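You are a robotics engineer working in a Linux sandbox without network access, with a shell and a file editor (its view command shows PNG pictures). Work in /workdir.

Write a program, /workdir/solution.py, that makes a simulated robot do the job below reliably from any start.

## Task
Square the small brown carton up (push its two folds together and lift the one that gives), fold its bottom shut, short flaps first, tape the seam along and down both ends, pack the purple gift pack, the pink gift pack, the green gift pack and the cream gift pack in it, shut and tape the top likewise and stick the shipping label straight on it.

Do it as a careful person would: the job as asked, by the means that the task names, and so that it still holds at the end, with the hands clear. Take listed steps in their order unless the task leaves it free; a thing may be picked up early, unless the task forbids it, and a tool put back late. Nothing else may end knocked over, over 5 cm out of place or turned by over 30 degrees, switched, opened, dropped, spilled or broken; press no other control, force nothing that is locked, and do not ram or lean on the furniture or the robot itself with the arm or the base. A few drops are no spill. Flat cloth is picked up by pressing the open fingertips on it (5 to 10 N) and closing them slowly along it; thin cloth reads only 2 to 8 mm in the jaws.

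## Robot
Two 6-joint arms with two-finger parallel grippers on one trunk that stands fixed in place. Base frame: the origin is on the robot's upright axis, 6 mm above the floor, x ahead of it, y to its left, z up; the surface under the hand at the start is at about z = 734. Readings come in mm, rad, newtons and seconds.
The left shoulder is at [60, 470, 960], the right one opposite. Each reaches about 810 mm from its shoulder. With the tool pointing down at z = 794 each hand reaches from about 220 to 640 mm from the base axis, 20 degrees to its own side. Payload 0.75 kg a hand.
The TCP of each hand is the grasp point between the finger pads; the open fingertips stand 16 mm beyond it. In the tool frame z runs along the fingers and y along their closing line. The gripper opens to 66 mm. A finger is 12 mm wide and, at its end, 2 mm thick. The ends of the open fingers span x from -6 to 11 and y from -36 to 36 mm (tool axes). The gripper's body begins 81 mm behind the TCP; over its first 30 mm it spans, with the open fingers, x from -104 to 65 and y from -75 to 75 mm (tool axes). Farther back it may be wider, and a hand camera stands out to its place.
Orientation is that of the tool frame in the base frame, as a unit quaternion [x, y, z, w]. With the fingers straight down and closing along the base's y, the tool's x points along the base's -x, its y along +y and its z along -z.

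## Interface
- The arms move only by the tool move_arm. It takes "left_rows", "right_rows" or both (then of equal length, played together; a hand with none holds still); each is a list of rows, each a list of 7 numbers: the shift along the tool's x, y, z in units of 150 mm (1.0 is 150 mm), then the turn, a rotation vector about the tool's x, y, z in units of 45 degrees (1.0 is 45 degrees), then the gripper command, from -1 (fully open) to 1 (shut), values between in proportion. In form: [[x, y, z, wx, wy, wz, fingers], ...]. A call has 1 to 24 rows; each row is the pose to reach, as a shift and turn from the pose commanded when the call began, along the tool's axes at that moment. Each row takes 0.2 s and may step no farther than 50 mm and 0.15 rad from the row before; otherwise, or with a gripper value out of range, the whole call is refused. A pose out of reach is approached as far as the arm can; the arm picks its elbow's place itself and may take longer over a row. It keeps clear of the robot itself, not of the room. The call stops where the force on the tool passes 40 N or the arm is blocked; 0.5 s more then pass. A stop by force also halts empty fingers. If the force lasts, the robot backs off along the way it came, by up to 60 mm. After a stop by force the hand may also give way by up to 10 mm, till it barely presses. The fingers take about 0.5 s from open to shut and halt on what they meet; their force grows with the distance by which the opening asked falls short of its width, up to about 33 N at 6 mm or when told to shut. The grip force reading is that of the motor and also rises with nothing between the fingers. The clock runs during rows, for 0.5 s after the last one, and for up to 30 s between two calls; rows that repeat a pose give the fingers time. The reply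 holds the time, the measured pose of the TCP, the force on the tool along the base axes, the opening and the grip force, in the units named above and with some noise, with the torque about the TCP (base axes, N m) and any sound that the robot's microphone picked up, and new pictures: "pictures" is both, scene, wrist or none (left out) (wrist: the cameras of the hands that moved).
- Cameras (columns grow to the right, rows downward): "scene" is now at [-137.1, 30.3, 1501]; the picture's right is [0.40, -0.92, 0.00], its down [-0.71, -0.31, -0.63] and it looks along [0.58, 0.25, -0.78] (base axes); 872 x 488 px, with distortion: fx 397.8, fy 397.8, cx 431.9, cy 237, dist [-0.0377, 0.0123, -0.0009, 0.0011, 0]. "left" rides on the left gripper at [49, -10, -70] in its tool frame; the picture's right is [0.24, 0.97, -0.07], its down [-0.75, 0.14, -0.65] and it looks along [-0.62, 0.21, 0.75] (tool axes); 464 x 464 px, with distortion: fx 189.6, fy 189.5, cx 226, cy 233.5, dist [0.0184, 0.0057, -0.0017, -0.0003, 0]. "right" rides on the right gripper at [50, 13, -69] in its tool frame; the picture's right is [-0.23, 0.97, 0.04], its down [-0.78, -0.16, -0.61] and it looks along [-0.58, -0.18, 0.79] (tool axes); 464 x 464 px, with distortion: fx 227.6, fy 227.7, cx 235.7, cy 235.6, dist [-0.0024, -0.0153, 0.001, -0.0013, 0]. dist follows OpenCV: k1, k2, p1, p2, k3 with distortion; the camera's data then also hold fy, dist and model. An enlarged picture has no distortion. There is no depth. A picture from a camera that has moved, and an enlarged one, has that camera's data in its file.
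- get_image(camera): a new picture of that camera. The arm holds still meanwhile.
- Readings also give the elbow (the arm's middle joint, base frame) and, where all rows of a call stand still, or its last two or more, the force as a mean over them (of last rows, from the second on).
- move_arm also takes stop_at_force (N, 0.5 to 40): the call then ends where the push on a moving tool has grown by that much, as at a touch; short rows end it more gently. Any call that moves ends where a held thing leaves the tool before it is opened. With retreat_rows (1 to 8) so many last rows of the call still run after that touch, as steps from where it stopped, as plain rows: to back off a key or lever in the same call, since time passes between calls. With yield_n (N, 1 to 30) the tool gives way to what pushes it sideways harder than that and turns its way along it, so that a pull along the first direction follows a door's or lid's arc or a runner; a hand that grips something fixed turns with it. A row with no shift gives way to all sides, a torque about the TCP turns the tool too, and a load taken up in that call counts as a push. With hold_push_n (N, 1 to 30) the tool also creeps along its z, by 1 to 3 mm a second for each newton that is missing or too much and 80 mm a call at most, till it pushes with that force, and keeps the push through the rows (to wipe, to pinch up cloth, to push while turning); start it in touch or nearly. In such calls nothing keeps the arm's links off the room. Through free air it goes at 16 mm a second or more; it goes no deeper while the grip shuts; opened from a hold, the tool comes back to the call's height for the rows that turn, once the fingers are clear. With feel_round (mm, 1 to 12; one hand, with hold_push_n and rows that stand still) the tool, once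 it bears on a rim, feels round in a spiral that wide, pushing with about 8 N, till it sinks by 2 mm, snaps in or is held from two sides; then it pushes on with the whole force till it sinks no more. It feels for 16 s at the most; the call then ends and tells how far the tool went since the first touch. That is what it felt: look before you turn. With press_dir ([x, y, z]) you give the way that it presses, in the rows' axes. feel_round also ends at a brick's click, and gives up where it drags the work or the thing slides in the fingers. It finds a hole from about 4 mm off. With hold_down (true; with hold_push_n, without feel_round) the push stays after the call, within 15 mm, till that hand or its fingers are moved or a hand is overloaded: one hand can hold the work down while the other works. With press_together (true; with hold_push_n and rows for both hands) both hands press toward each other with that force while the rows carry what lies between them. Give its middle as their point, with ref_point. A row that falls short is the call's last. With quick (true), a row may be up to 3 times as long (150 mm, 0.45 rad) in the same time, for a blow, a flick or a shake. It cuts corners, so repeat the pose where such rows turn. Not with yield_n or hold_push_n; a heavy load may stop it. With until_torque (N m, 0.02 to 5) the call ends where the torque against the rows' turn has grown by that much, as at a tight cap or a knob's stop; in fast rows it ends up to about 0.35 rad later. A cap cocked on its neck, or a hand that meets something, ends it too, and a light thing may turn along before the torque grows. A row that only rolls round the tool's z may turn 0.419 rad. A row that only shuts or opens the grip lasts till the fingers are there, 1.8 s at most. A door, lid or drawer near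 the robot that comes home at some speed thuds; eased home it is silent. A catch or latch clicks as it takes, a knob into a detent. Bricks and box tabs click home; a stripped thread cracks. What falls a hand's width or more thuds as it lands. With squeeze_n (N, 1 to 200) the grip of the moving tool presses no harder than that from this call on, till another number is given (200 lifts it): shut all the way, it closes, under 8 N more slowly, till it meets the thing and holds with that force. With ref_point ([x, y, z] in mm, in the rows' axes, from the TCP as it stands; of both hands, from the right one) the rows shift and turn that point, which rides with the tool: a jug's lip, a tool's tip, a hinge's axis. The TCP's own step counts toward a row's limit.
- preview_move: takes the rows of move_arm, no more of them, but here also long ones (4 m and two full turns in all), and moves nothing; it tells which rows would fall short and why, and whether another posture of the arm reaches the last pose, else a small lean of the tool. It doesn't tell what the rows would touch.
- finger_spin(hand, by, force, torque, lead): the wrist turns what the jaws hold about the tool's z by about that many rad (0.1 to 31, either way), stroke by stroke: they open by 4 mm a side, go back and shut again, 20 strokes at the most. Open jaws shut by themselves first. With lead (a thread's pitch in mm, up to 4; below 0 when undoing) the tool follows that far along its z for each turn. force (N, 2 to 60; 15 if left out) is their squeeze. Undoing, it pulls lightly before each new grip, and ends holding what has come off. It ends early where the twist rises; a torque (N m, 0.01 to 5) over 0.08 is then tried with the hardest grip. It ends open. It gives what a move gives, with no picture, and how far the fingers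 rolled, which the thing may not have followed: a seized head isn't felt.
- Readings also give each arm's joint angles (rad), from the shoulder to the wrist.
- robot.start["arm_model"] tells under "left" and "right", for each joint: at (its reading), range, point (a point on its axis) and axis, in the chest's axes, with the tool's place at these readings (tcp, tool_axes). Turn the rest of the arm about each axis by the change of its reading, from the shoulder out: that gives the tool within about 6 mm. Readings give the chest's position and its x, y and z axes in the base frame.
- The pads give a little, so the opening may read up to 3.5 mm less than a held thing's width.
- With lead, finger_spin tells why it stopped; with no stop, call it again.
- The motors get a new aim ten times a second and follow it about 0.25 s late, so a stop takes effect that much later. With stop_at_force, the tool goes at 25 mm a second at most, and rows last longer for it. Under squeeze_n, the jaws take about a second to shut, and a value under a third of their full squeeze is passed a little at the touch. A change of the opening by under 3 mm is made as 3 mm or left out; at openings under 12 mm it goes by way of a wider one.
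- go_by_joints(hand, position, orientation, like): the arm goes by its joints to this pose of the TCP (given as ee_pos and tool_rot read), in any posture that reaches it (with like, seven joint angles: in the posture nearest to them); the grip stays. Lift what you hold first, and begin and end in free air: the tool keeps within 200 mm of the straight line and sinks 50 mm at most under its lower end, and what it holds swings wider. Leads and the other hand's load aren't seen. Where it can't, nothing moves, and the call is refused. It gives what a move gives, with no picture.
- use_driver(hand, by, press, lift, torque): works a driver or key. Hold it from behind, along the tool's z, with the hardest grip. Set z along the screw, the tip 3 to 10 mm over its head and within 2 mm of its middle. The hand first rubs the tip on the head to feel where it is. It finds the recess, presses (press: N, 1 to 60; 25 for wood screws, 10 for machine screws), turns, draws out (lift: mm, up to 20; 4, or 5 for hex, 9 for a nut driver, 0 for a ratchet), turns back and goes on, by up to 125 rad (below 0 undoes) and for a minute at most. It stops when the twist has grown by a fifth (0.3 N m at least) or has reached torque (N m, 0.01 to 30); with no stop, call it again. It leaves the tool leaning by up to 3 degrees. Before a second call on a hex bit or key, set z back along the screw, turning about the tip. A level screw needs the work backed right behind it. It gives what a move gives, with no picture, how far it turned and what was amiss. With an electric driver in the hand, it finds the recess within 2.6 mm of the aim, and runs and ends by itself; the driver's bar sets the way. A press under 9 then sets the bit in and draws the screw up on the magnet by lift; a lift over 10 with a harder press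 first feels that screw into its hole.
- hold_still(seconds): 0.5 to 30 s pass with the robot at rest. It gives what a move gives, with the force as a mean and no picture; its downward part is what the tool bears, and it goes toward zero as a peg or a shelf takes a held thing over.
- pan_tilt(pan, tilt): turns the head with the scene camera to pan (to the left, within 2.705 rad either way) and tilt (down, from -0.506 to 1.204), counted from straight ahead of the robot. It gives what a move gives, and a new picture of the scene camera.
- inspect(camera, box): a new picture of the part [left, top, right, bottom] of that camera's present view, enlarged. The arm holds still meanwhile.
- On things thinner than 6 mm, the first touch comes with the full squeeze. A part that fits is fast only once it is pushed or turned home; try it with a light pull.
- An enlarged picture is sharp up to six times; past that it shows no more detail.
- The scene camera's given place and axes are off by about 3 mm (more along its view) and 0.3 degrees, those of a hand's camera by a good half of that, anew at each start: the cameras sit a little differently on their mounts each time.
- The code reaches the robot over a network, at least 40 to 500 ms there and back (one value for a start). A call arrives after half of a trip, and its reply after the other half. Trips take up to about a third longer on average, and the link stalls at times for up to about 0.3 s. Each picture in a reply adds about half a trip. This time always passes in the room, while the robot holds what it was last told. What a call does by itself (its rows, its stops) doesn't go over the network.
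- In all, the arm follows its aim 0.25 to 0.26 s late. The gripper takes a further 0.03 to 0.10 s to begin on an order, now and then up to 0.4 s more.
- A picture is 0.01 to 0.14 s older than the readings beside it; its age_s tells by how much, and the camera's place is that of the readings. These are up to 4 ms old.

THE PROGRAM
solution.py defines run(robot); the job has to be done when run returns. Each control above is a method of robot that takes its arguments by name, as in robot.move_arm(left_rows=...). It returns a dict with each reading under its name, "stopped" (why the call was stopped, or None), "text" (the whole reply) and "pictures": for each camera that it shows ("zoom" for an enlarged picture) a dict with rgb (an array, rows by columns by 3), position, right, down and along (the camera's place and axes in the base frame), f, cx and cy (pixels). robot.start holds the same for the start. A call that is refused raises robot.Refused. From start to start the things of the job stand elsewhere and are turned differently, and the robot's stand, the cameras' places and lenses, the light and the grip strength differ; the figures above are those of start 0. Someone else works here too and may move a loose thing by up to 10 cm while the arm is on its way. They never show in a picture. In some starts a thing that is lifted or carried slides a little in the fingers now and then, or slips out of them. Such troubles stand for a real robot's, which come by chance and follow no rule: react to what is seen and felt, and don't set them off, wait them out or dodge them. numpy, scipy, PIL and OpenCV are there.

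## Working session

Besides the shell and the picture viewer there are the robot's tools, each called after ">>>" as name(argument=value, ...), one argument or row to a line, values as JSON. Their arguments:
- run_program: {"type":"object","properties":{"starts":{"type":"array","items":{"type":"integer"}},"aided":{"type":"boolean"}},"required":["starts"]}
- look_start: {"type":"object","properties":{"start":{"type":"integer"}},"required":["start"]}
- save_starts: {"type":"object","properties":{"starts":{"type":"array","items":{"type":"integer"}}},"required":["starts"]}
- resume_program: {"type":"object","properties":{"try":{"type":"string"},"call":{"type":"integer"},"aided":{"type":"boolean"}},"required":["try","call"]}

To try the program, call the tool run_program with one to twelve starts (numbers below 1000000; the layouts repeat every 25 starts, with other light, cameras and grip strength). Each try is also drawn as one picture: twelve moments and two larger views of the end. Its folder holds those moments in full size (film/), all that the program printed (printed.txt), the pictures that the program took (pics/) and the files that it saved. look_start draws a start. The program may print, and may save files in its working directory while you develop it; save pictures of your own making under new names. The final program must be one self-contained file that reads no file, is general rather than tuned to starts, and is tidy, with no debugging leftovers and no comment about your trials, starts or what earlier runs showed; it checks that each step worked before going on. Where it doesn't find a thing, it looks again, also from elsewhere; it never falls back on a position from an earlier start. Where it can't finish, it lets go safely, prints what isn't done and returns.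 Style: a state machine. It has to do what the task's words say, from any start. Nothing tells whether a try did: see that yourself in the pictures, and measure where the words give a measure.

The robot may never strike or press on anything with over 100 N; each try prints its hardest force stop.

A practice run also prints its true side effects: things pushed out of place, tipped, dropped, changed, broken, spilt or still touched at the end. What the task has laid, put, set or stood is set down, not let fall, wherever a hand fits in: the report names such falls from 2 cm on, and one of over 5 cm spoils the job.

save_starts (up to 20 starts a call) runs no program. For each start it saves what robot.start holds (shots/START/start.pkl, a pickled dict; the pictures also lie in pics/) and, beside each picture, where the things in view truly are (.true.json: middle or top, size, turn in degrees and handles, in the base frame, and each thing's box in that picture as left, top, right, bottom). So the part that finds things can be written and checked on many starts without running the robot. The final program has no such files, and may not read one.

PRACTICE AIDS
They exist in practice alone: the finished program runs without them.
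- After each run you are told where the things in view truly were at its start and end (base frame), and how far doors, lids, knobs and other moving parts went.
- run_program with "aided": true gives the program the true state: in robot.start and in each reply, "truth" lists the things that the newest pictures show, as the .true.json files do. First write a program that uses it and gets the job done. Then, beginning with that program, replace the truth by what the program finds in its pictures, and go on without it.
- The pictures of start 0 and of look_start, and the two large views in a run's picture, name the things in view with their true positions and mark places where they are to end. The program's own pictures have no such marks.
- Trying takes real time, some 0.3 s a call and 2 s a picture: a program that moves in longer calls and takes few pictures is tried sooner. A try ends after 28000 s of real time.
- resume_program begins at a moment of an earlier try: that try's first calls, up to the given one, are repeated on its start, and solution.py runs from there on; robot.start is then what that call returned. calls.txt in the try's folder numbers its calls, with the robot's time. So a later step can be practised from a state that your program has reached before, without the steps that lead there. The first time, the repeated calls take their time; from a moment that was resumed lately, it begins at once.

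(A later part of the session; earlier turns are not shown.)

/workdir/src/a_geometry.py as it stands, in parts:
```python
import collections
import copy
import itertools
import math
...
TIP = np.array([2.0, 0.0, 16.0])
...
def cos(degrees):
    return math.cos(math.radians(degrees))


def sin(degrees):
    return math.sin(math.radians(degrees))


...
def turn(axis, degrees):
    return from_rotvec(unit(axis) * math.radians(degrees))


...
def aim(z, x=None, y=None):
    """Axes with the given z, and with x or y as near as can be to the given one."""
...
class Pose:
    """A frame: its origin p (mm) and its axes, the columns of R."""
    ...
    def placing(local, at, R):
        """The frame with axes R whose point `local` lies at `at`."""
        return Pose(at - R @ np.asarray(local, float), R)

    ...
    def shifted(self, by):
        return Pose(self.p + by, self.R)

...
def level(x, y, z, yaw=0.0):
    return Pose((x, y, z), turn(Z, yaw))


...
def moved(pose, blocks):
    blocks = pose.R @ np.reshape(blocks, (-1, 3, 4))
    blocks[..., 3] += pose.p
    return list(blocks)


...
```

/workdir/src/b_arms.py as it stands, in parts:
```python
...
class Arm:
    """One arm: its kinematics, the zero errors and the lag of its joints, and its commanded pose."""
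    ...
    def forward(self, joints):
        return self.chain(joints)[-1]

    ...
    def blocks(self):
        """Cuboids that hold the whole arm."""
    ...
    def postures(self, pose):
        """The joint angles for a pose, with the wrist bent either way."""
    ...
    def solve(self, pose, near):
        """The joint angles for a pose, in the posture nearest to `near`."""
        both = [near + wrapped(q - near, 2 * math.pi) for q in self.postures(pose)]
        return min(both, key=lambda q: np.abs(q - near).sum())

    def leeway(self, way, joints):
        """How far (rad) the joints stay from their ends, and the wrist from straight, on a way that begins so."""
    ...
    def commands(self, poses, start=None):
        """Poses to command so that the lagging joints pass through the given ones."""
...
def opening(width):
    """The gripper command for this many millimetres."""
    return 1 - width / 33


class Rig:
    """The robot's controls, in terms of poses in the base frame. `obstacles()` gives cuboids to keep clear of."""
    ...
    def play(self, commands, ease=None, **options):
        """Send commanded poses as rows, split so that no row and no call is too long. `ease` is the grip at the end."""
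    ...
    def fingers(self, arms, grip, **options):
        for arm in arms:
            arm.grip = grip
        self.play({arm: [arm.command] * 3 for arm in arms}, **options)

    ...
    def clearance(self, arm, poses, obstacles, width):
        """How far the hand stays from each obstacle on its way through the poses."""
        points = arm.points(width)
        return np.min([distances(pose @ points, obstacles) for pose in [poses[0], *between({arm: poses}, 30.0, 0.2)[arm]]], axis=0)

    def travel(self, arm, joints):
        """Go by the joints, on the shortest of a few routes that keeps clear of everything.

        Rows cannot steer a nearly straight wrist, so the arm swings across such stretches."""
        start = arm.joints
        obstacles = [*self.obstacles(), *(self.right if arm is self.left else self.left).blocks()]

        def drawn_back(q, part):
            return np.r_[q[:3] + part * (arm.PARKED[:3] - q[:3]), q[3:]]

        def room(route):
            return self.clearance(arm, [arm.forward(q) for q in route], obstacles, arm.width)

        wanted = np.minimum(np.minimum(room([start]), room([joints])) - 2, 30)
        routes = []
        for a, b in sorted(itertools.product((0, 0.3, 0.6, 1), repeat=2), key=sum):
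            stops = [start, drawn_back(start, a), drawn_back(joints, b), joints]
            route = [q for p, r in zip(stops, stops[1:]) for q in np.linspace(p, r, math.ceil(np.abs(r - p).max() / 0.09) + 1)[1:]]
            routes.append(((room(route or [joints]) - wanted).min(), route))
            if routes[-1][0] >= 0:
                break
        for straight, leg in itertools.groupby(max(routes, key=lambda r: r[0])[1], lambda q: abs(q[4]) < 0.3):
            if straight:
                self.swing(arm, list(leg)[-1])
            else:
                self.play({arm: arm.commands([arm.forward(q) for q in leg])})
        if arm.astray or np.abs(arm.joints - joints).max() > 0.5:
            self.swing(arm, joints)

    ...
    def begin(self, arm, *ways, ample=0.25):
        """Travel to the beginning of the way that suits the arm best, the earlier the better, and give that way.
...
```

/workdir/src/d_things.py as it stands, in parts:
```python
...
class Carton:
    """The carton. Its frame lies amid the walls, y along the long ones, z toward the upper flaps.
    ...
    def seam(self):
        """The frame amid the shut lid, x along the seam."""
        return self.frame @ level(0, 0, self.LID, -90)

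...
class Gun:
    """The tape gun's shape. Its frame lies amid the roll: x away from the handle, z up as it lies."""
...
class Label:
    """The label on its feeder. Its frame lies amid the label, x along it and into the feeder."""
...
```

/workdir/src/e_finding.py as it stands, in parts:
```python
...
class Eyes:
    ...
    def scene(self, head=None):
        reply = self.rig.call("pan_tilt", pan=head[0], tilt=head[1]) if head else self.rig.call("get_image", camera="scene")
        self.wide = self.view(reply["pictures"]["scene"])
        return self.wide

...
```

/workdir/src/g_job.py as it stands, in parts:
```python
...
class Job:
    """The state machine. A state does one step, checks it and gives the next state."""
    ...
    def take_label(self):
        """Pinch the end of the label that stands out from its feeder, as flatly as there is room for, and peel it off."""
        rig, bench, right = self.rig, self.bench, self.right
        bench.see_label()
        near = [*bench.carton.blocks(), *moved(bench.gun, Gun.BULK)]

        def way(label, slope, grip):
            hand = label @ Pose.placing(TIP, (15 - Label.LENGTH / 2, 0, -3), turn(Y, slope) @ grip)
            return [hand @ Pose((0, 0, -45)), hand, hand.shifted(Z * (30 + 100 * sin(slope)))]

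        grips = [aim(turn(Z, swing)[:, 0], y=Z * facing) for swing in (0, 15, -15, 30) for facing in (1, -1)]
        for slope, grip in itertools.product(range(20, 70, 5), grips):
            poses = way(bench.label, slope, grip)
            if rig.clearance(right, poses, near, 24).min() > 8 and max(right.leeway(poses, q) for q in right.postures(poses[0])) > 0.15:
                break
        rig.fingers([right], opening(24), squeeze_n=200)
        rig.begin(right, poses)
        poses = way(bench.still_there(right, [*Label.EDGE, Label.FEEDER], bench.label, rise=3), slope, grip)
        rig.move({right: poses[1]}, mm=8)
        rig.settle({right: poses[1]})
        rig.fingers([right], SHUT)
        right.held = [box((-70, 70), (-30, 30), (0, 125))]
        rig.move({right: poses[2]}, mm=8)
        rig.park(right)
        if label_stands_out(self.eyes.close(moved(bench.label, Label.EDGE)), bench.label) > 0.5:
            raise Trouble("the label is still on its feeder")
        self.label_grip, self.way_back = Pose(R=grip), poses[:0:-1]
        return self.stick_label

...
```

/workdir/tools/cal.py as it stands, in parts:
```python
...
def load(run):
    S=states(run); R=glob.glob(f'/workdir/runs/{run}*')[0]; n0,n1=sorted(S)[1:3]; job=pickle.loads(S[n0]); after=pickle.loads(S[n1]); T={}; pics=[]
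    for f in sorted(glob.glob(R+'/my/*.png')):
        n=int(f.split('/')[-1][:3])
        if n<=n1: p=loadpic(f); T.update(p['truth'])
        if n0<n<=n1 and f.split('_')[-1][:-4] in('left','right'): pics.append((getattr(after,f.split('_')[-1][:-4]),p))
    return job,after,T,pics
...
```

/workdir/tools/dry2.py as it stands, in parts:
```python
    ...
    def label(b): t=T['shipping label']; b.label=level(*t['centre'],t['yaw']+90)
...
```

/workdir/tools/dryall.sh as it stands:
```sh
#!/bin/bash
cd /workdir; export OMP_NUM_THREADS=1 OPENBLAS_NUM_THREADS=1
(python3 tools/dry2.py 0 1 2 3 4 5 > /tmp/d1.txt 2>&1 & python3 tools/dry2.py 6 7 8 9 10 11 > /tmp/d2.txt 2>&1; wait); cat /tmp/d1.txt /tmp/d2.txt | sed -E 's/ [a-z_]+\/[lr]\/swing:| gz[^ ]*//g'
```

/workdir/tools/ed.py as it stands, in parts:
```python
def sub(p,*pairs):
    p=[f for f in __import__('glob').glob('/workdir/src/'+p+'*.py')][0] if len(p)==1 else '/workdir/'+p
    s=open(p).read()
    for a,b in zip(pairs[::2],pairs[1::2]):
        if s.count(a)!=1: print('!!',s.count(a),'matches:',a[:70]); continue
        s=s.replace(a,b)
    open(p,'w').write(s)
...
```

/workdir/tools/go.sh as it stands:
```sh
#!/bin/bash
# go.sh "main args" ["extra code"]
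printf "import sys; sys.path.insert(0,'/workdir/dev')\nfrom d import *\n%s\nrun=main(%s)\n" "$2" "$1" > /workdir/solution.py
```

```bash
cd /workdir && cat > /tmp/t.py <<'E'
import sys; sys.path.insert(0,'/workdir/dev'); from d import *
st=pickle.load(open('/workdir/shots/0/start.pkl','rb')); r=Arm('right',st)
for yaw in (100,):
  c=Carton(level(384,85,740+Carton.LID,yaw),lower=90.,upper=(90,)*4)
  place=c.seam@Job.LABEL_PLACE
  print(place.yaw,place.p)
  for swing in (0,15,-15,30):
    for facing in (1,-1):
      G=aim(turn(Z,swing)[:,0],y=Z*facing)
      for tilt in (36,):
        def hand(slope,lift=0.,back=0.):
            return place@Pose.placing(TIP,(57-99*cos(slope)-back,0,3+lift+99*sin(slope)),turn(Y,tilt)@G)
        way=[hand(45,80),hand(0),hand(0,60,80)]
        print(swing,facing,tilt,*[f'{r.leeway(way,q):.2f}{I(np.degrees(q))}{I(np.degrees(r.solve(way[1],q)))}' for q in r.postures(way[0])])
E
python3 /tmp/t.py
```

```text
10.000000000000002 [390.9  45.6 844.6]
0 1 36 -0.43[73,32,70,-55,62,173][76,42,83,-68,53,199] 0.49[73,32,70,125,-62,-7][76,42,83,112,-53,19]
0 -1 36 0.48[73,33,68,-55,62,-7][76,42,82,-68,53,19] -0.42[73,33,68,125,-62,173][76,42,82,112,-53,199]
15 1 36 -0.73[69,23,85,-57,40,177][72,35,97,-88,35,217] 0.46[69,23,85,123,-40,-3][72,35,97,92,-35,37]
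15 -1 36 0.46[70,23,84,-57,40,-3][73,35,96,-87,35,36] -0.72[70,23,84,123,-40,177][73,35,96,93,-35,216]
-15 1 36 -0.28[75,46,46,-55,84,167][78,52,63,-59,73,189] 0.31[75,46,46,125,-84,-13][78,52,63,121,-73,9]
-15 -1 36 0.30[75,47,44,-55,84,-14][78,53,62,-59,74,8] -0.27[75,47,44,125,-84,166][78,53,62,121,-74,188]
30 1 36 -0.08[63,18,96,-63,17,-179][67,32,107,-131,24,-106] 0.13[63,18,96,117,-17,1][67,32,107,49,-24,74]
30 -1 36 0.14[64,18,95,-62,18,0][67,32,106,-129,24,73] -0.09[64,18,95,118,-18,-180][67,32,106,51,-24,-107]
```

```bash
cd /workdir && cat > /tmp/t.py <<'E'
import sys; sys.path.insert(0,'/workdir/dev'); from d import *
st=pickle.load(open('/workdir/shots/0/start.pkl','rb'))
class Rb: start=st
rig=Rig(Rb,None); r=rig.right
for s in range(12):
  T={}
  for f in glob.glob(f'/workdir/runs/*_start{s}/my/00*scene.json')[-1:]: T.update(json.load(open(f)).get('truth',{}))
  for j in (0,25,50):
    for f in glob.glob(f'/workdir/shots/{s+j}/pics/*.true.json'): T.update({t['name']:t for t in json.load(open(f))['things']})
  z=T['small brown carton']['foot_top_z'][0]
  t=T['shipping label']; label=level(*t['centre'],t['yaw']+90)
  t=T['red tape gun']; gun=level(*t['centre'][:2],z+29,t['yaw'])@Pose((37,10,0))
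  c=Carton(level(384,85,z+Carton.LID,100),lower=90.,upper=(90,)*4)
  near=[*c.blocks(),*moved(gun,Gun.BULK)]
  o=[]
  for facing,k in ((-1,0),(1,1),(1,0),(-1,1)):
    for slope,swing in itertools.product(range(20,70,5),(0,15,-15,30,-30)):
      G=aim(turn(Z,swing)[:,0],y=Z*facing)
      hand=label@Pose.placing(TIP,(15-Label.LENGTH/2,0,-3),turn(Y,slope)@G)
      poses=[hand@Pose((0,0,-45)),hand,hand.shifted(Z*(30+100*sin(slope)))]
      q=r.postures(poses[0])[k]
      if rig.clearance(r,poses,near,24).min()>8 and r.leeway(poses,q)>0.12: o.append(f'f{facing}p{k}:{slope},{swing}{I(np.degrees(q[3:]))}'); break
  print(s,I(label.p),f'{label.yaw:.0f}',*o)
E
OMP_NUM_THREADS=1 python3 /tmp/t.py
```

```text
0 [625,-158,809] -2 f-1p0:25,0[-104,46,47] f1p1:20,-15[91,-63,36] f1p0:20,-15[-89,63,-144] f-1p1:25,0[76,-46,-133]
1 [672,-265,811] -3 f-1p0:20,0[-129,47,64] f1p1:20,0[50,-47,65] f1p0:20,0[-130,47,-115] f-1p1:20,0[51,-47,-116]
2 [634,-121,806] 9 f-1p0:20,0[-126,45,60] f1p1:20,0[53,-45,61] f1p0:20,0[-127,45,-119] f-1p1:20,0[54,-45,-120]
3 [712,-182,817] -5 f-1p0:20,0[-107,45,43] f1p1:20,0[72,-45,43] f1p0:20,0[-108,45,-137] f-1p1:20,0[73,-45,-137]
4 [596,-272,819] 17 f-1p0:20,30[124,59,119] f1p1:20,30[-57,-59,119] f1p0:20,30[123,59,-61] f-1p1:20,30[-56,-59,-61]Traceback (most recent call last):
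  File "/tmp/t.py", line 12, in <module>
    t=T['red tape gun']; gun=level(*t['centre'][:2],z+29,t['yaw'])@Pose((37,10,0))
      ~^^^^^^^^^^^^^^^^
KeyError: 'red tape gun'
```

```bash
cd /workdir && sed -i "s/t=T\['red tape gun'\]/t=T.get('red tape gun',dict(centre=[450,-420,0],yaw=0))/" /tmp/t.py && OMP_NUM_THREADS=1 python3 /tmp/t.py | tail -7; grep -h "L7[0-9][0-9] " runs/104_start0/full.txt | tail -32 | cut -c1-150 | head -24
```

```text
5 [675,-242,820] -22 f-1p0:20,0[-91,59,39] f1p1:20,0[89,-59,40] f1p0:20,0[-91,59,-140] f-1p1:20,0[89,-59,-141]
6 [582,-240,822] -2 f-1p0:20,0[-122,55,68] f1p1:20,-15[83,-63,51] f1p0:20,-15[-97,63,-129] f-1p1:20,0[58,-55,-112]
7 [624,-118,816] 4 f-1p0:20,0[-114,48,53] f1p1:20,0[65,-48,54] f1p0:20,0[-115,48,-126] f-1p1:20,0[66,-48,-127]
8 [670,-206,806] -1 f-1p0:20,0[-122,47,59] f1p1:20,0[57,-47,59] f1p0:20,0[-123,47,-121] f-1p1:20,0[58,-47,-121]
9 [648,-127,825] 7 f-1p0:20,0[-121,43,55] f1p1:20,0[58,-43,56] f1p0:20,0[-122,43,-124] f-1p1:20,0[59,-43,-125]
10 [648,-204,819] -1 f-1p0:20,-30[-80,74,24] f1p1:20,-30[100,-74,25] f1p0:20,-30[-80,74,-155] f-1p1:20,-30[100,-74,-156]
11 [622,-161,820] -5 f-1p0:20,0[-104,53,50] f1p1:20,0[75,-53,50] f1p0:20,0[-105,53,-130] f-1p1:20,0[76,-53,-130]
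#362 L739 move_arm l p[283,471,1077] F[5,0,2] w52.8 q[0,-26,112,0,94,0]
#363 L714 inspect
#370 L700 move_arm l p[298,408,761] F[-1,0,3] w43.8 q[5,14,144,31,24,-115]
#371 L704 move_arm l p[282,413,822] F[5,-1,-4] w43.8 q[4,-2,146,21,37,-105]
#372 L722 move_arm l p[370,4,951] F[-7,7,-2] w43.8 q[48,36,61,26,74,-73]
#374 L724 move_arm l p[372,1,871] F[-7,8,-3] w43.8 q[53,44,58,11,73,-66]
#375 L726 get_image
#376 L729 move_arm l p[373,5,803] F[1,-2,2] w43.8 q[51,55,52,15,75,-67]
#377 L730 move_arm l p[372,5,802] F[2,-4,-4] w43.8 q[51,55,52,15,76,-68]
#378 L730 move_arm l p[372,6,802] F[2,-3,-4] w43.8 q[51,55,52,15,76,-67]
#379 L734 move_arm l p[373,5,807] F[1,-3,-3] w52.8 q[51,54,52,15,76,-67]
#380 L735 move_arm l p[374,3,912] F[7,-10,0] w52.8 q[52,42,54,11,79,-65]
#381 L737 get_image
#382 L738 move_arm l p[375,2,955] F[8,-8,1] w52.8 q[48,37,59,25,75,-72]
#383 L739 move_arm l p[283,470,1077] F[4,1,3] w52.8 q[0,-26,112,0,94,0]
#536 L755 inspect
#545 L758 move_arm l p[283,469,1078] F[4,-1,3] w0.0 q[0,-26,111,0,94,0]
#546 L758 move_arm r p[284,-470,1077] F[5,0,2] w0.0 q[0,-25,111,0,94,0]
#547 L759 inspect
#548 L766 get_image
#549 L766 inspect
#550 L776 move_arm r p[282,-472,1078] F[5,1,3] w24.1 q[0,-26,112,0,94,0]
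#551 L777 move_arm r p[536,-155,836] F[-4,-4,2] w24.1 q[46,38,95,-85,38,27]
#552 L778 get_image
```

```bash
cd /workdir && cat tools/ed.py | head -30 && cd tools && python3 - <<'E'
from ed import *
sub('a','import collections\n','import collections\nimport contextlib\n')
sub('b','''            if straight:
                self.swing(arm, list(leg)[-1])
            else:
                self.play({arm: arm.commands([arm.forward(q) for q in leg])})
''','''            leg = list(leg)
            if straight:
                with contextlib.suppress(Trouble):
                    self.swing(arm, leg[-1])
                    continue
            self.play({arm: arm.commands([arm.forward(q) for q in leg])})
''','so the arm swings across such stretches."""','so the arm swings across such stretches where it can."""')
sub('g','''        grips = [aim(turn(Z, swing)[:, 0], y=Z * facing) for swing in (0, 15, -15, 30) for facing in (1, -1)]
        for slope, grip in itertools.product(range(20, 70, 5), grips):
            poses = way(bench.label, slope, grip)
            if rig.clearance(right, poses, near, 24).min() > 8 and max(right.leeway(poses, q) for q in right.postures(poses[0])) > 0.15:
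                break
        rig.fingers([right], opening(24), squeeze_n=200)
        rig.begin(right, poses)
''','''        for slope, swing in sorted(itertools.product(range(20, 70, 5), (0, 15, -15, 30)), key=lambda pair: 3 * pair[0] + abs(pair[1])):
            grip = aim(turn(Z, swing)[:, 0], y=-Z)
            poses = way(bench.label, slope, grip)
            joints = right.postures(poses[0])[0]
            if rig.clearance(right, poses, near, 24).min() > 8 and right.leeway(poses, joints) > 0.12:
                break
        rig.fingers([right], opening(24), squeeze_n=200)
        rig.travel(right, joints)
''','Z * (30 + 100 * sin(slope))','Z * (50 + 100 * sin(slope))')
E
cd ..; tools/dryall.sh | sed -E 's/ (at|open_carton)\/[^ ]*//g' | cut -c1-300; grep -c "label/r/swing" /tmp/d1.txt /tmp/d2.txt
```

```text
def sub(p,*pairs):
    p=[f for f in __import__('glob').glob('/workdir/src/'+p+'*.py')][0] if len(p)==1 else '/workdir/'+p
    s=open(p).read()
    for a,b in zip(pairs[::2],pairs[1::2]):
        if s.count(a)!=1: print('!!',s.count(a),'matches:',a[:70]); continue
        s=s.replace(a,b)
    open(p,'w').write(s)
def fn(p,name,new):
    """replace a whole def"""
    import re
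    p=[f for f in __import__('glob').glob('/workdir/src/'+p+'*.py')][0]; s=open(p).read()
    m=re.search(r'^( *)def '+name+r'\(.*?\n(?=\n+(?:\1\S|\S)|\n*\Z)',s,re.S|re.M)
    s=s[:m.start()]+(new.strip('\n')+'\n' if new else '')+s[m.end()+(0 if new else 1):]; open(p,'w').write(s)
0 366 take_label/r/feed[790]:-37 lab/[25,0,-1]/:
1 363 take_label/r/feed[790]:-36 lab/[20,0,-1]/:
2 379 lay_tape/r/plat[565]:5 take_label/r/feed[790]:-36 lab/[20,0,-1]/:
3 366 take_label/r/feed[790]:-36 lab/[20,0,-1]/:
4 393 take_label/r/feed[790]:-36 lab/[17,30,-1]/:
5 370 take_label/r/feed[790]:-36 lab/[20,0,-1]/:
6 379 take_label/r/feed[790]:-36 lab/[20,0,-1]/:
7 366 take_label/r/feed[790]:-36 lab/[20,0,-1]/:
8 363 lay_tape/r/plat[565]:4 lay_tape/r/plat[567]:8 take_label/r/feed[790]:-36 lab/[20,0,-1]/:
9 365 take_label/r/feed[790]:-36 lab/[20,0,-1]/:
10 368 take_label/r/feed[790]:-35 lab/[35,0,-1]/:
11 370 take_label/r/feed[790]:-36 lab/[20,0,-1]/:
/tmp/d1.txt:0
/tmp/d2.txt:0
```

```bash
cd /workdir && tools/go.sh "" && cat tools/s.sh
```

```text
#!/bin/bash
# s.sh runNo : troubles of each try
for d in /workdir/runs/$1_*; do echo "== $(basename $d) $(tail -1 $d/out.txt | cut -c1-100) peak $(grep -oE ' F[0-9]+ ' $d/out.txt | tr -d ' F' | sort -n | tail -1)"; grep -vE '^@|swing$' $d/out.txt | cut -c1-150 | uniq -c | head -${2:-8}; done
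```

>>> run_program(
  starts=[29,31,27,28,30,32,33],
  aided=true,
)

```text
start 29: the program ran to its end; ended at 1448 s after 717 calls; force stops 0; side effects: none; picture: runs/106_start29/film.png
truly, at the start (base frame, mm): small brown carton middle [349.0, 58.0, 746.0], turned -74.0 degrees; purple gift pack middle [294.0, 342.0, 760.0], turned -81.0 degrees; small brown carton inside top [306.0, 46.0, 833.0], turned -74.0 degrees; pink gift pack middle [384.0, 307.0, 760.0], turned -93.0 degrees; green gift pack middle [513.0, 172.0, 760.0], turned -79.0 degrees; cream gift pack middle [592.0, 333.0, 760.0], turned -57.0 degrees; shipping label middle [596.0, -272.0, 819.0], turned -73.0 degrees; small brown carton back wall middle [396.0, -105.0, 756.0], turned to 178.0 degrees (shut 90.0, open 0.0); small brown carton back bottom flap middle [306.0, -131.0, 756.0], turned to 0.0 degrees (shut 90.0, open 0.0); small brown carton front bottom flap middle [259.0, 32.0, 746.0], turned to 0.0 degrees (shut 90.0, open 0.0); small brown carton left wall middle [339.0, 92.0, 753.0], turned to 2.0 degrees (shut 90.0, open 0.0); small brown carton back top flap middle [486.0, -79.0, 756.0], turned to 0.0 degrees (shut 90.0, open 0.0); small brown carton left bottom flap middle [253.0, 67.0, 753.0], turned to 0.0 degrees (shut 90.0, open 0.0); small brown carton front top flap middle [439.0, 84.0, 746.0], turned to 0.0 degrees (shut 90.0, open 0.0); small brown carton left top flap middle [425.0, 117.0, 753.0], turned to 0.0 degrees (shut 90.0, open 0.0); red tape gun middle [354.0, -353.0, 773.0], turned 61.0 degrees
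truly, at the end (base frame, mm): small brown carton middle [392.0, -2.0, 797.0], turned -176.0 degrees; purple gift pack middle [328.0, 80.0, 768.0], turned -87.0 degrees; small brown carton inside top [385.0, 85.0, 752.0], turned -176.0 degrees; pink gift pack middle [384.0, 84.0, 764.0], turned 94.0 degrees; green gift pack middle [319.0, 80.0, 800.0], turned 93.0 degrees; cream gift pack middle [376.0, 83.0, 797.0], turned -85.0 degrees; shipping label middle [384.0, 42.0, 849.0], turned -86.0 degrees; red tape gun middle [356.0, -352.0, 773.0], turned 61.0 degrees; white liner pad middle [401.0, -710.0, 758.0], turned -90.0 degrees; small brown carton back wall middle [382.0, 172.0, 797.0], turned to 89.0 degrees (shut 90.0, open 0.0); small brown carton back top flap middle [386.0, 128.0, 847.0], turned to 90.2 degrees (shut 90.0, open 0.0)
truly, parts that move: small brown carton back wall turns from 90 (shut) to 0 (open) degrees: 178 at the start, 45 to 178 on the way, 89 at the end; small brown carton back bottom flap turns from 90 (shut) to 0 (open) degrees: 0 at the start, -0.1 to 90 on the way, 90 at the end; small brown carton front bottom flap turns from 90 (shut) to 0 (open) degrees: 0 at the start, 0 to 90.4 on the way, 90 at the end; small brown carton left wall turns from 90 (shut) to 0 (open) degrees: 2 at the start, 2 to 135 on the way, 91 at the end; small brown carton back top flap turns from 90 (shut) to 0 (open) degrees: 0 at the start, -33.1 to 90.3 on the way, 90.2 at the end; small brown carton left bottom flap turns from 90 (shut) to 0 (open) degrees: 0 at the start, -1.7 to 164.7 on the way, 89.8 at the end; small brown carton front top flap turns from 90 (shut) to 0 (open) degrees: 0 at the start, -32.8 to 90.3 on the way, 90.1 at the end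; small brown carton left top flap turns from 90 (shut) to 0 (open) degrees: 0 at the start, 0 to 156.2 on the way, 89.9 at the end

start 31: the program ran to its end; ended at 1042 s after 534 calls; force stops 0; side effects: none; picture: runs/106_start31/film.png
truly, at the start (base frame, mm): small brown carton middle [354.0, 74.0, 749.0], turned -92.0 degrees; purple gift pack middle [530.0, 365.0, 766.0], turned -71.0 degrees; small brown carton inside top [309.0, 76.0, 836.0], turned -92.0 degrees; pink gift pack middle [256.0, 331.0, 766.0], turned -67.0 degrees; green gift pack middle [412.0, 406.0, 766.0], turned 58.0 degrees; cream gift pack middle [561.0, 96.0, 766.0], turned -92.0 degrees; shipping label middle [582.0, -240.0, 822.0], turned -92.0 degrees; small brown carton back wall middle [347.0, -95.0, 759.0], turned to 178.0 degrees (shut 90.0, open 0.0); small brown carton back top flap middle [441.0, -99.0, 759.0], turned to 0.0 degrees (shut 90.0, open 0.0); small brown carton back bottom flap middle [253.0, -92.0, 759.0], turned to 0.0 degrees (shut 90.0, open 0.0); small brown carton left wall middle [355.0, 109.0, 756.0], turned to 2.0 degrees (shut 90.0, open 0.0); small brown carton front top flap middle [448.0, 71.0, 749.0], turned to 0.0 degrees (shut 90.0, open 0.0); small brown carton front bottom flap middle [260.0, 78.0, 749.0], turned to 0.0 degrees (shut 90.0, open 0.0); small brown carton left top flap middle [445.0, 106.0, 756.0], turned to 0.0 degrees (shut 90.0, open 0.0); small brown carton left bottom flap middle [265.0, 113.0, 756.0], turned to 0.0 degrees (shut 90.0, open 0.0); purple ribbon reel middle [639.0, 529.0, 758.0], turned -58.0 degrees
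truly, at the end (base frame, mm): small brown carton middle [388.0, -2.0, 800.0], turned -175.0 degrees; purple gift pack middle [320.0, 78.0, 773.0], turned -86.0 degrees; small brown carton inside top [381.0, 85.0, 755.0], turned -175.0 degrees; pink gift pack middle [383.0, 84.0, 770.0], turned -87.0 degrees; green gift pack middle [310.0, 77.0, 811.0], turned 95.0 degrees; cream gift pack middle [375.0, 84.0, 807.0], turned 93.0 degrees; shipping label middle [382.0, 45.0, 853.0], turned -86.0 degrees; red tape gun middle [372.0, -386.0, 776.0], turned 68.0 degrees; small brown carton back wall middle [373.0, 171.0, 800.0], turned to 90.4 degrees (shut 90.0, open 0.0); small brown carton back top flap middle [376.0, 128.0, 850.0], turned to 90.0 degrees (shut 90.0, open 0.0); white liner pad middle [424.0, -694.0, 760.0], turned -86.0 degrees
truly, parts that move: small brown carton back wall turns from 90 (shut) to 0 (open) degrees: 178 at the start, 46.3 to 178 on the way, 90.4 at the end; small brown carton back top flap turns from 90 (shut) to 0 (open) degrees: 0 at the start, -48.4 to 90.1 on the way, 90 at the end; small brown carton back bottom flap turns from 90 (shut) to 0 (open) degrees: 0 at the start, 0 to 90.1 on the way, 90 at the end; small brown carton left wall turns from 90 (shut) to 0 (open) degrees: 2 at the start, 2 to 133.7 on the way, 89.6 at the end; small brown carton front top flap turns from 90 (shut) to 0 (open) degrees: 0 at the start, -47.9 to 90.3 on the way, 90.1 at the end; small brown carton front bottom flap turns from 90 (shut) to 0 (open) degrees: 0 at the start, -0.8 to 90.4 on the way, 90 at the end; small brown carton left top flap turns from 90 (shut) to 0 (open) degrees: 0 at the start, 0 to 161.2 on the way, 89.9 at the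 end; small brown carton left bottom flap turns from 90 (shut) to 0 (open) degrees: 0 at the start, -1.8 to 163.1 on the way, 89.7 at the end

start 27: the program ran to its end; ended at 255 s after 205 calls; force stops 0; side effects: none; picture: runs/106_start27/film.png
truly, at the start (base frame, mm): small brown carton middle [434.0, 166.0, 733.0], turned -103.0 degrees; purple gift pack middle [564.0, 496.0, 749.0], turned -74.0 degrees; small brown carton inside top [391.0, 176.0, 819.0], turned -103.0 degrees; pink gift pack middle [241.0, 331.0, 749.0], turned 102.0 degrees; green gift pack middle [319.0, 455.0, 749.0], turned 98.0 degrees; cream gift pack middle [480.0, 399.0, 749.0], turned 46.0 degrees; shipping label middle [634.0, -121.0, 806.0], turned -81.0 degrees; small brown carton back bottom flap middle [306.0, 21.0, 743.0], turned to 0.0 degrees (shut 90.0, open 0.0); small brown carton back wall middle [397.0, 0.0, 743.0], turned to 178.0 degrees (shut 90.0, open 0.0); small brown carton front bottom flap middle [343.0, 186.0, 733.0], turned to 0.0 degrees (shut 90.0, open 0.0); small brown carton back top flap middle [489.0, -20.0, 743.0], turned to 0.0 degrees (shut 90.0, open 0.0); small brown carton left bottom flap middle [354.0, 220.0, 740.0], turned to 0.0 degrees (shut 90.0, open 0.0); small brown carton left wall middle [442.0, 200.0, 740.0], turned to 2.0 degrees (shut 90.0, open 0.0); small brown carton front top flap middle [526.0, 146.0, 733.0], turned to 0.0 degrees (shut 90.0, open 0.0); small brown carton left top flap middle [530.0, 181.0, 740.0], turned to 0.0 degrees (shut 90.0, open 0.0); red tape gun middle [402.0, -305.0, 760.0], turned 57.0 degrees
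truly, at the end (base frame, mm): small brown carton middle [352.0, 112.0, 733.0], turned -94.0 degrees; purple gift pack middle [564.0, 496.0, 749.0], turned -74.0 degrees; small brown carton inside top [307.0, 115.0, 819.0], turned -94.0 degrees; pink gift pack middle [241.0, 331.0, 749.0], turned 102.0 degrees; green gift pack middle [319.0, 455.0, 749.0], turned 98.0 degrees; cream gift pack middle [480.0, 399.0, 749.0], turned 46.0 degrees; shipping label middle [634.0, -121.0, 806.0], turned -81.0 degrees; red tape gun middle [402.0, -305.0, 760.0], turned 57.0 degrees; white liner pad middle [500.0, -565.0, 744.0], turned -82.0 degrees; grey tray blank fourth wall middle [454.0, -712.0, 739.0], turned to 24.5 degrees (shut 90.0, open 0.0)
truly, parts that move: small brown carton back bottom flap turns from 90 (shut) to 0 (open) degrees: 0 at the start, 0 to 0 on the way, 0 at the end; small brown carton back wall turns from 90 (shut) to 0 (open) degrees: 178 at the start, 143.6 to 178 on the way, 172.2 at the end; small brown carton front bottom flap turns from 90 (shut) to 0 (open) degrees: 0 at the start, 0 to 0 on the way, 0 at the end; small brown carton back top flap turns from 90 (shut) to 0 (open) degrees: 0 at the start, 0 to 0 on the way, 0 at the end; small brown carton left bottom flap turns from 90 (shut) to 0 (open) degrees: 0 at the start, 0 to 0 on the way, 0 at the end; small brown carton left wall turns from 90 (shut) to 0 (open) degrees: 2 at the start, 2 to 36.4 on the way, 7.8 at the end; small brown carton front top flap turns from 90 (shut) to 0 (open) degrees: 0 at the start, 0 to 0 on the way, 0 at the end; small brown carton left top flap turns from 90 (shut) to 0 (open) degrees: 0 at the start, 0 to 0 on the way, 0 at the end

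start 28: the program ran to its end; ended at 1177 s after 521 calls; force stops 0; side effects: none; picture: runs/106_start28/film.png
truly, at the start (base frame, mm): small brown carton middle [440.0, 53.0, 743.0], turned -102.0 degrees; purple gift pack middle [334.0, 389.0, 758.0], turned -87.0 degrees; small brown carton inside top [396.0, 62.0, 830.0], turned -102.0 degrees; pink gift pack middle [662.0, 220.0, 758.0], turned -79.0 degrees; green gift pack middle [549.0, 341.0, 758.0], turned -75.0 degrees; cream gift pack middle [423.0, 346.0, 758.0], turned -83.0 degrees; shipping label middle [712.0, -182.0, 817.0], turned -95.0 degrees; small brown carton back bottom flap middle [314.0, -94.0, 753.0], turned to 0.0 degrees (shut 90.0, open 0.0); small brown carton back wall middle [405.0, -113.0, 753.0], turned to 178.0 degrees (shut 90.0, open 0.0); small brown carton front bottom flap middle [348.0, 72.0, 743.0], turned to 0.0 degrees (shut 90.0, open 0.0); small brown carton left bottom flap middle [359.0, 106.0, 750.0], turned to 0.0 degrees (shut 90.0, open 0.0); small brown carton left wall middle [447.0, 88.0, 750.0], turned to 2.0 degrees (shut 90.0, open 0.0); small brown carton back top flap middle [497.0, -132.0, 753.0], turned to 0.0 degrees (shut 90.0, open 0.0); small brown carton front top flap middle [532.0, 34.0, 743.0], turned to 0.0 degrees (shut 90.0, open 0.0); small brown carton left top flap middle [535.0, 69.0, 750.0], turned to 0.0 degrees (shut 90.0, open 0.0); gold ribbon reel middle [712.0, 483.0, 752.0], turned -89.0 degrees
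truly, at the end (base frame, mm): small brown carton middle [397.0, 5.0, 794.0], turned -175.0 degrees; purple gift pack middle [328.0, 85.0, 765.0], turned -85.0 degrees; small brown carton inside top [390.0, 92.0, 749.0], turned -175.0 degrees; pink gift pack middle [387.0, 81.0, 761.0], turned -89.0 degrees; green gift pack middle [317.0, 84.0, 798.0], turned -85.0 degrees; cream gift pack middle [382.0, 93.0, 794.0], turned -84.0 degrees; shipping label middle [388.0, 56.0, 847.0], turned -85.0 degrees; red tape gun middle [483.0, -341.0, 770.0], turned 16.0 degrees; small brown carton back wall middle [380.0, 178.0, 794.0], turned to 90.8 degrees (shut 90.0, open 0.0); small brown carton back top flap middle [383.0, 135.0, 844.0], turned to 90.1 degrees (shut 90.0, open 0.0)
truly, parts that move: small brown carton back bottom flap turns from 90 (shut) to 0 (open) degrees: 0 at the start, 0 to 90.3 on the way, 90 at the end; small brown carton back wall turns from 90 (shut) to 0 (open) degrees: 178 at the start, 45.8 to 178 on the way, 90.8 at the end; small brown carton front bottom flap turns from 90 (shut) to 0 (open) degrees: 0 at the start, 0 to 90.4 on the way, 90 at the end; small brown carton left bottom flap turns from 90 (shut) to 0 (open) degrees: 0 at the start, -1 to 162.5 on the way, 89.7 at the end; small brown carton left wall turns from 90 (shut) to 0 (open) degrees: 2 at the start, 2 to 134.2 on the way, 89.2 at the end; small brown carton back top flap turns from 90 (shut) to 0 (open) degrees: 0 at the start, -48.2 to 90.2 on the way, 90.1 at the end; small brown carton front top flap turns from 90 (shut) to 0 (open) degrees: 0 at the start, -48.3 to 90.3 on the way, 90.1 at the end; small brown carton left top flap turns from 90 (shut) to 0 (open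) degrees: 0 at the start, 0 to 160.3 on the way, 89.9 at the end

start 30: the program ran to its end; ended at 1031 s after 523 calls; force stops 0; side effects: none; picture: runs/106_start30/film.png
truly, at the start (base frame, mm): small brown carton middle [456.0, 93.0, 746.0], turned -97.0 degrees; purple gift pack middle [474.0, 351.0, 762.0], turned 89.0 degrees; small brown carton inside top [412.0, 99.0, 833.0], turned -97.0 degrees; pink gift pack middle [366.0, 351.0, 762.0], turned 92.0 degrees; green gift pack middle [558.0, 314.0, 762.0], turned -84.0 degrees; cream gift pack middle [667.0, 352.0, 762.0], turned -129.0 degrees; shipping label middle [675.0, -242.0, 820.0], turned -112.0 degrees; small brown carton back bottom flap middle [344.0, -65.0, 756.0], turned to 0.0 degrees (shut 90.0, open 0.0); small brown carton front bottom flap middle [363.0, 104.0, 746.0], turned to 0.0 degrees (shut 90.0, open 0.0); small brown carton back wall middle [437.0, -75.0, 756.0], turned to 178.0 degrees (shut 90.0, open 0.0); small brown carton left bottom flap middle [371.0, 139.0, 753.0], turned to 0.0 degrees (shut 90.0, open 0.0); small brown carton left wall middle [460.0, 128.0, 753.0], turned to 2.0 degrees (shut 90.0, open 0.0); small brown carton back top flap middle [530.0, -86.0, 756.0], turned to 0.0 degrees (shut 90.0, open 0.0); small brown carton front top flap middle [550.0, 83.0, 746.0], turned to 0.0 degrees (shut 90.0, open 0.0); small brown carton left top flap middle [550.0, 118.0, 753.0], turned to 0.0 degrees (shut 90.0, open 0.0)
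truly, at the end (base frame, mm): small brown carton middle [392.0, 1.0, 797.0], turned -175.0 degrees; purple gift pack middle [323.0, 82.0, 769.0], turned 95.0 degrees; pink gift pack middle [387.0, 88.0, 766.0], turned 94.0 degrees; green gift pack middle [314.0, 81.0, 805.0], turned -85.0 degrees; cream gift pack middle [375.0, 88.0, 801.0], turned -86.0 degrees; shipping label middle [385.0, 49.0, 850.0], turned -85.0 degrees; red tape gun middle [461.0, -434.0, 774.0], turned -9.0 degrees; small brown carton back wall middle [375.0, 174.0, 797.0], turned to 90.4 degrees (shut 90.0, open 0.0); small brown carton back top flap middle [379.0, 131.0, 848.0], turned to 90.1 degrees (shut 90.0, open 0.0); white liner pad middle [479.0, -692.0, 758.0], turned -90.0 degrees
truly, parts that move: small brown carton back bottom flap turns from 90 (shut) to 0 (open) degrees: 0 at the start, 0 to 90 on the way, 90 at the end; small brown carton front bottom flap turns from 90 (shut) to 0 (open) degrees: 0 at the start, -0.1 to 90.4 on the way, 90 at the end; small brown carton back wall turns from 90 (shut) to 0 (open) degrees: 178 at the start, 46.6 to 178 on the way, 90.4 at the end; small brown carton left bottom flap turns from 90 (shut) to 0 (open) degrees: 0 at the start, -3 to 163.2 on the way, 89.7 at the end; small brown carton left wall turns from 90 (shut) to 0 (open) degrees: 2 at the start, 2 to 133.4 on the way, 89.6 at the end; small brown carton back top flap turns from 90 (shut) to 0 (open) degrees: 0 at the start, -43.7 to 90.2 on the way, 90.1 at the end; small brown carton front top flap turns from 90 (shut) to 0 (open) degrees: 0 at the start, -44.1 to 90.3 on the way, 90.1 at the end; small brown carton left top flap turns from 90 (shut) to 0 (open) degrees: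 0 at the start, 0 to 160.8 on the way, 89.9 at the end

start 32: the program ran to its end; ended at 716 s after 353 calls; force stops 0; side effects: none; picture: runs/106_start32/film.png
truly, at the start (base frame, mm): small brown carton middle [364.0, 170.0, 742.0], turned -86.0 degrees; purple gift pack middle [247.0, 386.0, 759.0], turned -74.0 degrees; small brown carton inside top [319.0, 167.0, 829.0], turned -86.0 degrees; pink gift pack middle [539.0, 482.0, 759.0], turned 85.0 degrees; green gift pack middle [560.0, 296.0, 759.0], turned -101.0 degrees; cream gift pack middle [409.0, 393.0, 759.0], turned -30.0 degrees; shipping label middle [624.0, -118.0, 816.0], turned -86.0 degrees; small brown carton back bottom flap middle [282.0, -6.0, 752.0], turned to 0.0 degrees (shut 90.0, open 0.0); small brown carton back wall middle [375.0, 0.0, 752.0], turned to 178.0 degrees (shut 90.0, open 0.0); small brown carton front bottom flap middle [270.0, 163.0, 742.0], turned to 0.0 degrees (shut 90.0, open 0.0); small brown carton back top flap middle [469.0, 7.0, 752.0], turned to 0.0 degrees (shut 90.0, open 0.0); small brown carton left bottom flap middle [272.0, 198.0, 749.0], turned to 0.0 degrees (shut 90.0, open 0.0); small brown carton left wall middle [361.0, 205.0, 749.0], turned to 2.0 degrees (shut 90.0, open 0.0); small brown carton front top flap middle [457.0, 176.0, 742.0], turned to 0.0 degrees (shut 90.0, open 0.0); small brown carton left top flap middle [451.0, 211.0, 749.0], turned to 0.0 degrees (shut 90.0, open 0.0); pink ribbon reel middle [642.0, 483.0, 751.0], turned -82.0 degrees
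truly, at the end (base frame, mm): small brown carton middle [363.0, -75.0, 877.0], turned -30.0 degrees; purple gift pack middle [247.0, 386.0, 759.0], turned -74.0 degrees; small brown carton inside top [406.0, 0.0, 921.0], turned -30.0 degrees; pink gift pack middle [539.0, 482.0, 759.0], turned 85.0 degrees; green gift pack middle [560.0, 296.0, 759.0], turned -101.0 degrees; cream gift pack middle [409.0, 393.0, 759.0], turned -30.0 degrees; shipping label middle [624.0, -118.0, 816.0], turned -86.0 degrees; red tape gun middle [426.0, -284.0, 769.0], turned 29.0 degrees; white liner pad middle [516.0, -587.0, 753.0], turned -80.0 degrees; small brown carton front bottom flap middle [380.0, -45.0, 953.0], turned to 53.4 degrees (shut 90.0, open 0.0)
truly, parts that move: small brown carton back bottom flap turns from 90 (shut) to 0 (open) degrees: 0 at the start, -0.5 to 89.5 on the way, 56 at the end; small brown carton back wall turns from 90 (shut) to 0 (open) degrees: 178 at the start, 47.2 to 178 on the way, 92.3 at the end; small brown carton front bottom flap turns from 90 (shut) to 0 (open) degrees: 0 at the start, -0.8 to 90.3 on the way, 53.4 at the end; small brown carton back top flap turns from 90 (shut) to 0 (open) degrees: 0 at the start, 0 to 2.5 on the way, 2.5 at the end; small brown carton left bottom flap turns from 90 (shut) to 0 (open) degrees: 0 at the start, -1.2 to 162.4 on the way, 92.1 at the end; small brown carton left wall turns from 90 (shut) to 0 (open) degrees: 2 at the start, 2 to 132.8 on the way, 87.7 at the end; small brown carton front top flap turns from 90 (shut) to 0 (open) degrees: 0 at the start, 0 to 2.3 on the way, 1.5 at the end; small brown carton left top flap turns from 90 (shut) to 0 (open) degrees: 0 at the start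, 0 to 0 on the way, 0 at the end

start 33: the program ran to its end; ended at 1214 s after 518 calls; force stops 0; side effects: none; picture: runs/106_start33/film.png
truly, at the start (base frame, mm): small brown carton middle [396.0, 60.0, 732.0], turned -76.0 degrees; purple gift pack middle [261.0, 321.0, 748.0], turned -103.0 degrees; small brown carton inside top [353.0, 50.0, 819.0], turned -76.0 degrees; pink gift pack middle [352.0, 308.0, 748.0], turned -78.0 degrees; green gift pack middle [598.0, 334.0, 748.0], turned -50.0 degrees; cream gift pack middle [468.0, 358.0, 748.0], turned -102.0 degrees; shipping label middle [670.0, -206.0, 806.0], turned -91.0 degrees; small brown carton left bottom flap middle [300.0, 73.0, 739.0], turned to 0.0 degrees (shut 90.0, open 0.0); small brown carton front bottom flap middle [305.0, 38.0, 732.0], turned to 0.0 degrees (shut 90.0, open 0.0); small brown carton back bottom flap middle [345.0, -127.0, 742.0], turned to 0.0 degrees (shut 90.0, open 0.0); small brown carton left wall middle [388.0, 94.0, 739.0], turned to 2.0 degrees (shut 90.0, open 0.0); small brown carton left top flap middle [475.0, 116.0, 739.0], turned to 0.0 degrees (shut 90.0, open 0.0); small brown carton back wall middle [437.0, -105.0, 742.0], turned to 178.0 degrees (shut 90.0, open 0.0); small brown carton front top flap middle [487.0, 83.0, 732.0], turned to 0.0 degrees (shut 90.0, open 0.0); small brown carton back top flap middle [528.0, -82.0, 742.0], turned to 0.0 degrees (shut 90.0, open 0.0); pink ribbon reel middle [660.0, 396.0, 742.0], turned -86.0 degrees
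truly, at the end (base frame, mm): small brown carton middle [389.0, -1.0, 783.0], turned -176.0 degrees; purple gift pack middle [322.0, 82.0, 755.0], turned -85.0 degrees; pink gift pack middle [382.0, 86.0, 751.0], turned -86.0 degrees; green gift pack middle [309.0, 85.0, 790.0], turned -86.0 degrees; cream gift pack middle [373.0, 87.0, 786.0], turned -86.0 degrees; shipping label middle [381.0, 50.0, 836.0], turned -86.0 degrees; red tape gun middle [490.0, -390.0, 759.0], turned 6.0 degrees; small brown carton back wall middle [376.0, 173.0, 783.0], turned to 90.5 degrees (shut 90.0, open 0.0); small brown carton back top flap middle [379.0, 130.0, 833.0], turned to 90.2 degrees (shut 90.0, open 0.0)
truly, parts that move: small brown carton left bottom flap turns from 90 (shut) to 0 (open) degrees: 0 at the start, -1.1 to 163.2 on the way, 90.9 at the end; small brown carton front bottom flap turns from 90 (shut) to 0 (open) degrees: 0 at the start, 0 to 90.5 on the way, 90 at the end; small brown carton back bottom flap turns from 90 (shut) to 0 (open) degrees: 0 at the start, -0.6 to 90.4 on the way, 90 at the end; small brown carton left wall turns from 90 (shut) to 0 (open) degrees: 2 at the start, 2 to 134.4 on the way, 89.5 at the end; small brown carton left top flap turns from 90 (shut) to 0 (open) degrees: 0 at the start, 0 to 158.9 on the way, 89.9 at the end; small brown carton back wall turns from 90 (shut) to 0 (open) degrees: 178 at the start, 45.6 to 178 on the way, 90.5 at the end; small brown carton front top flap turns from 90 (shut) to 0 (open) degrees: 0 at the start, -48.7 to 90.3 on the way, 90.2 at the end; small brown carton back top flap turns from 90 (shut) to 0 (open) degrees: 0 at the start, -48.6 to 90.3 on the way, 90.2 at the end
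```

```bash
cd /workdir; tools/s.sh 106 12
```

```text
== 106_start27 @205 END ['square the carton up'] peak 31
      1 check_opened: the carton has not opened
      5 clear_packs: the flat carton is not to be seen
== 106_start28 @521 END [] peak 30
== 106_start29 @717 END [] peak 28
      1    #322 L726 !! stopped in row 7 (left hand): the held thing left the tool
      1 pack_gift: stopped in row 7 (left hand): the held thing left the tool
      1 check_tape: tape covers 44% of the seam, 100% and 100% of the ends
      1 check_tape: tape covers 62% of the seam, 100% and 100% of the ends
== 106_start30 @523 END [] peak 28
== 106_start31 @534 END [] peak 36
== 106_start32 @353 END ['shut and tape its bottom'] peak 26
      5 lay_tape: the tape did not take
== 106_start33 @518 END [] peak 31
```

```bash
cd /workdir && cat runs/106_start32/out.txt | grep -v swing | cut -c1-210 | head -32; cat tools/tp.py
```

```text
@0 survey F6 4s #6f0.48 #8p0.31 #10p0.39 #12p0.52 #14p0.37 #16g0.79 #17S0.83[1,-2,1] #18l0.68 #19S0.79[0,-3,0]
@19 calibrate_arms F8 9s #39cal0.54 [ 1. -0.1 0.1 -1. -1.8 -1.4] [-0.2 0.3 -0.4 -1.6 1.6 -1. ][0,0,0] #40f0.49
@41 clear_packs F0 4s #42f0.49 #44p0.32 #46p0.42 #48p0.54 #50p0.38 #52g0.79 #53S0.81[1,-2,1] #54l0.68 #55S0.79[0,-3,0]
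@55 place_carton F22 4s #59S0.60[2,-2,-1] #66f0.41 #68p0.32 #70p0.42 #72p0.53 #74p0.38 #76g0.79 #77S0.80[1,-2,1] #78l0.68 #79S0.79[0,-3,0]
@79 open_carton F23 0s #83S0.65[2,-2,-1]
@108 check_opened F5 1s #111Ly0.61 th18[1,-2,-1]
@111 stand_carton F8 0s
@119 check_standing F4 3s #121C0.68th14
@121 square_carton F18 2s #126C0.74th14 #135C0.74
@135 fold_bottom_short_flaps F26 0s
@143 turn_carton F14 1s #146C0.73[100,100,-1,0] #154C0.74[100,98,-1,0]
@154 fold_bottom_long_flaps F12 1s #166C0.71[99,99,86,47]
@166 hold_lid F17 1s #178C0.67[90,90,88,90]
@178 take_gun F17 1s #179C0.66 #181g0.79 #182S0.82 #186S0.87[-2,-4,1] #192H0.82[1,0,-1][0,2,-1]rollerErr[-1,-6,0]
lay_tape: the tape did not take
@192 lay_tape F17 0s
@212 take_gun F17 1s #213C0.64 #215g0.78 #216S0.81 #220S0.88[-2,-3,1] #227H0.85[2,0,2][0,3,-1]rollerErr[1,-6,0]
lay_tape: the tape did not take
@227 lay_tape F17 0s
@247 take_gun F17 1s #248C0.64 #250g0.79 #251S0.82 #255S0.88[-2,-4,1] #261H0.84[1,0,-2][0,2,-1]rollerErr[0,-3,1]
lay_tape: the tape did not take
@261 lay_tape F17 0s
@281 take_gun F17 1s #282C0.66 #284g0.77 #285S0.82 #289S0.87[-2,-3,1] #296H0.84[1,0,0][0,2,-1]rollerErr[-3,-8,0]
lay_tape: the tape did not take
@296 lay_tape F17 0s
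@317 take_gun F18 1s #318C0.66 #320g0.78 #321S0.81 #325S0.88[-2,-4,1] #331H0.84[0,0,-2][0,2,-1]rollerErr[-1,-4,0]
lay_tape: the tape did not take
@331 lay_tape F18 0s
@353 END ['shut and tape its bottom']
"""roller track in the seam's frame while taping"""
import sys; sys.path.insert(0,'/workdir/dev')
from d import *
for R in sorted(sum((glob.glob(f'/workdir/runs/{r}*') for r in sys.argv[2:]),[])):
    S=states(R.split('/')[-1]); ks=sorted(S); L=re.split(r'\n(?=#)',open(R+'/full.txt').read()); C={int(l.split()[0][1:]):l for l in L}
    for a,b in zip(ks,ks[1:]):
        try: j=pickle.loads(S[a])
        except AttributeError: continue
        if j.state.__name__!='lay_tape' or a+1 not in C: continue
        o=[]
        for n in range(a+1,b+1):
            m=re.search(r' r p\S+ F(\S+) w(\S+) q(\S+)',C[n]); p=re.search(r' r p(\S+)',C[n])
            if not m: o.append('|') if o[-1]!='|' else 0; continue
            P=Pose(eval(p[1]),j.right.forward(np.radians(eval(m[3]))).R); r=j.bench.carton.seam.inverse()@P@j.gun_grip.inverse()@Gun.ROLLER
            o.append(f"{r[0]:.0f},{r[2]:.0f}"+(f"w{float(m[2])-j.gun_width:.1f}" if float(m[2])-j.gun_width>.25 else '')+'r'*C[n].count('rip')+'S'*C[n].count('snap'))
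        s=' '.join(o).split('|'); print(R.split('/')[-1],a,s[int(sys.argv[1])] if len(s)>1 else s[0])
```

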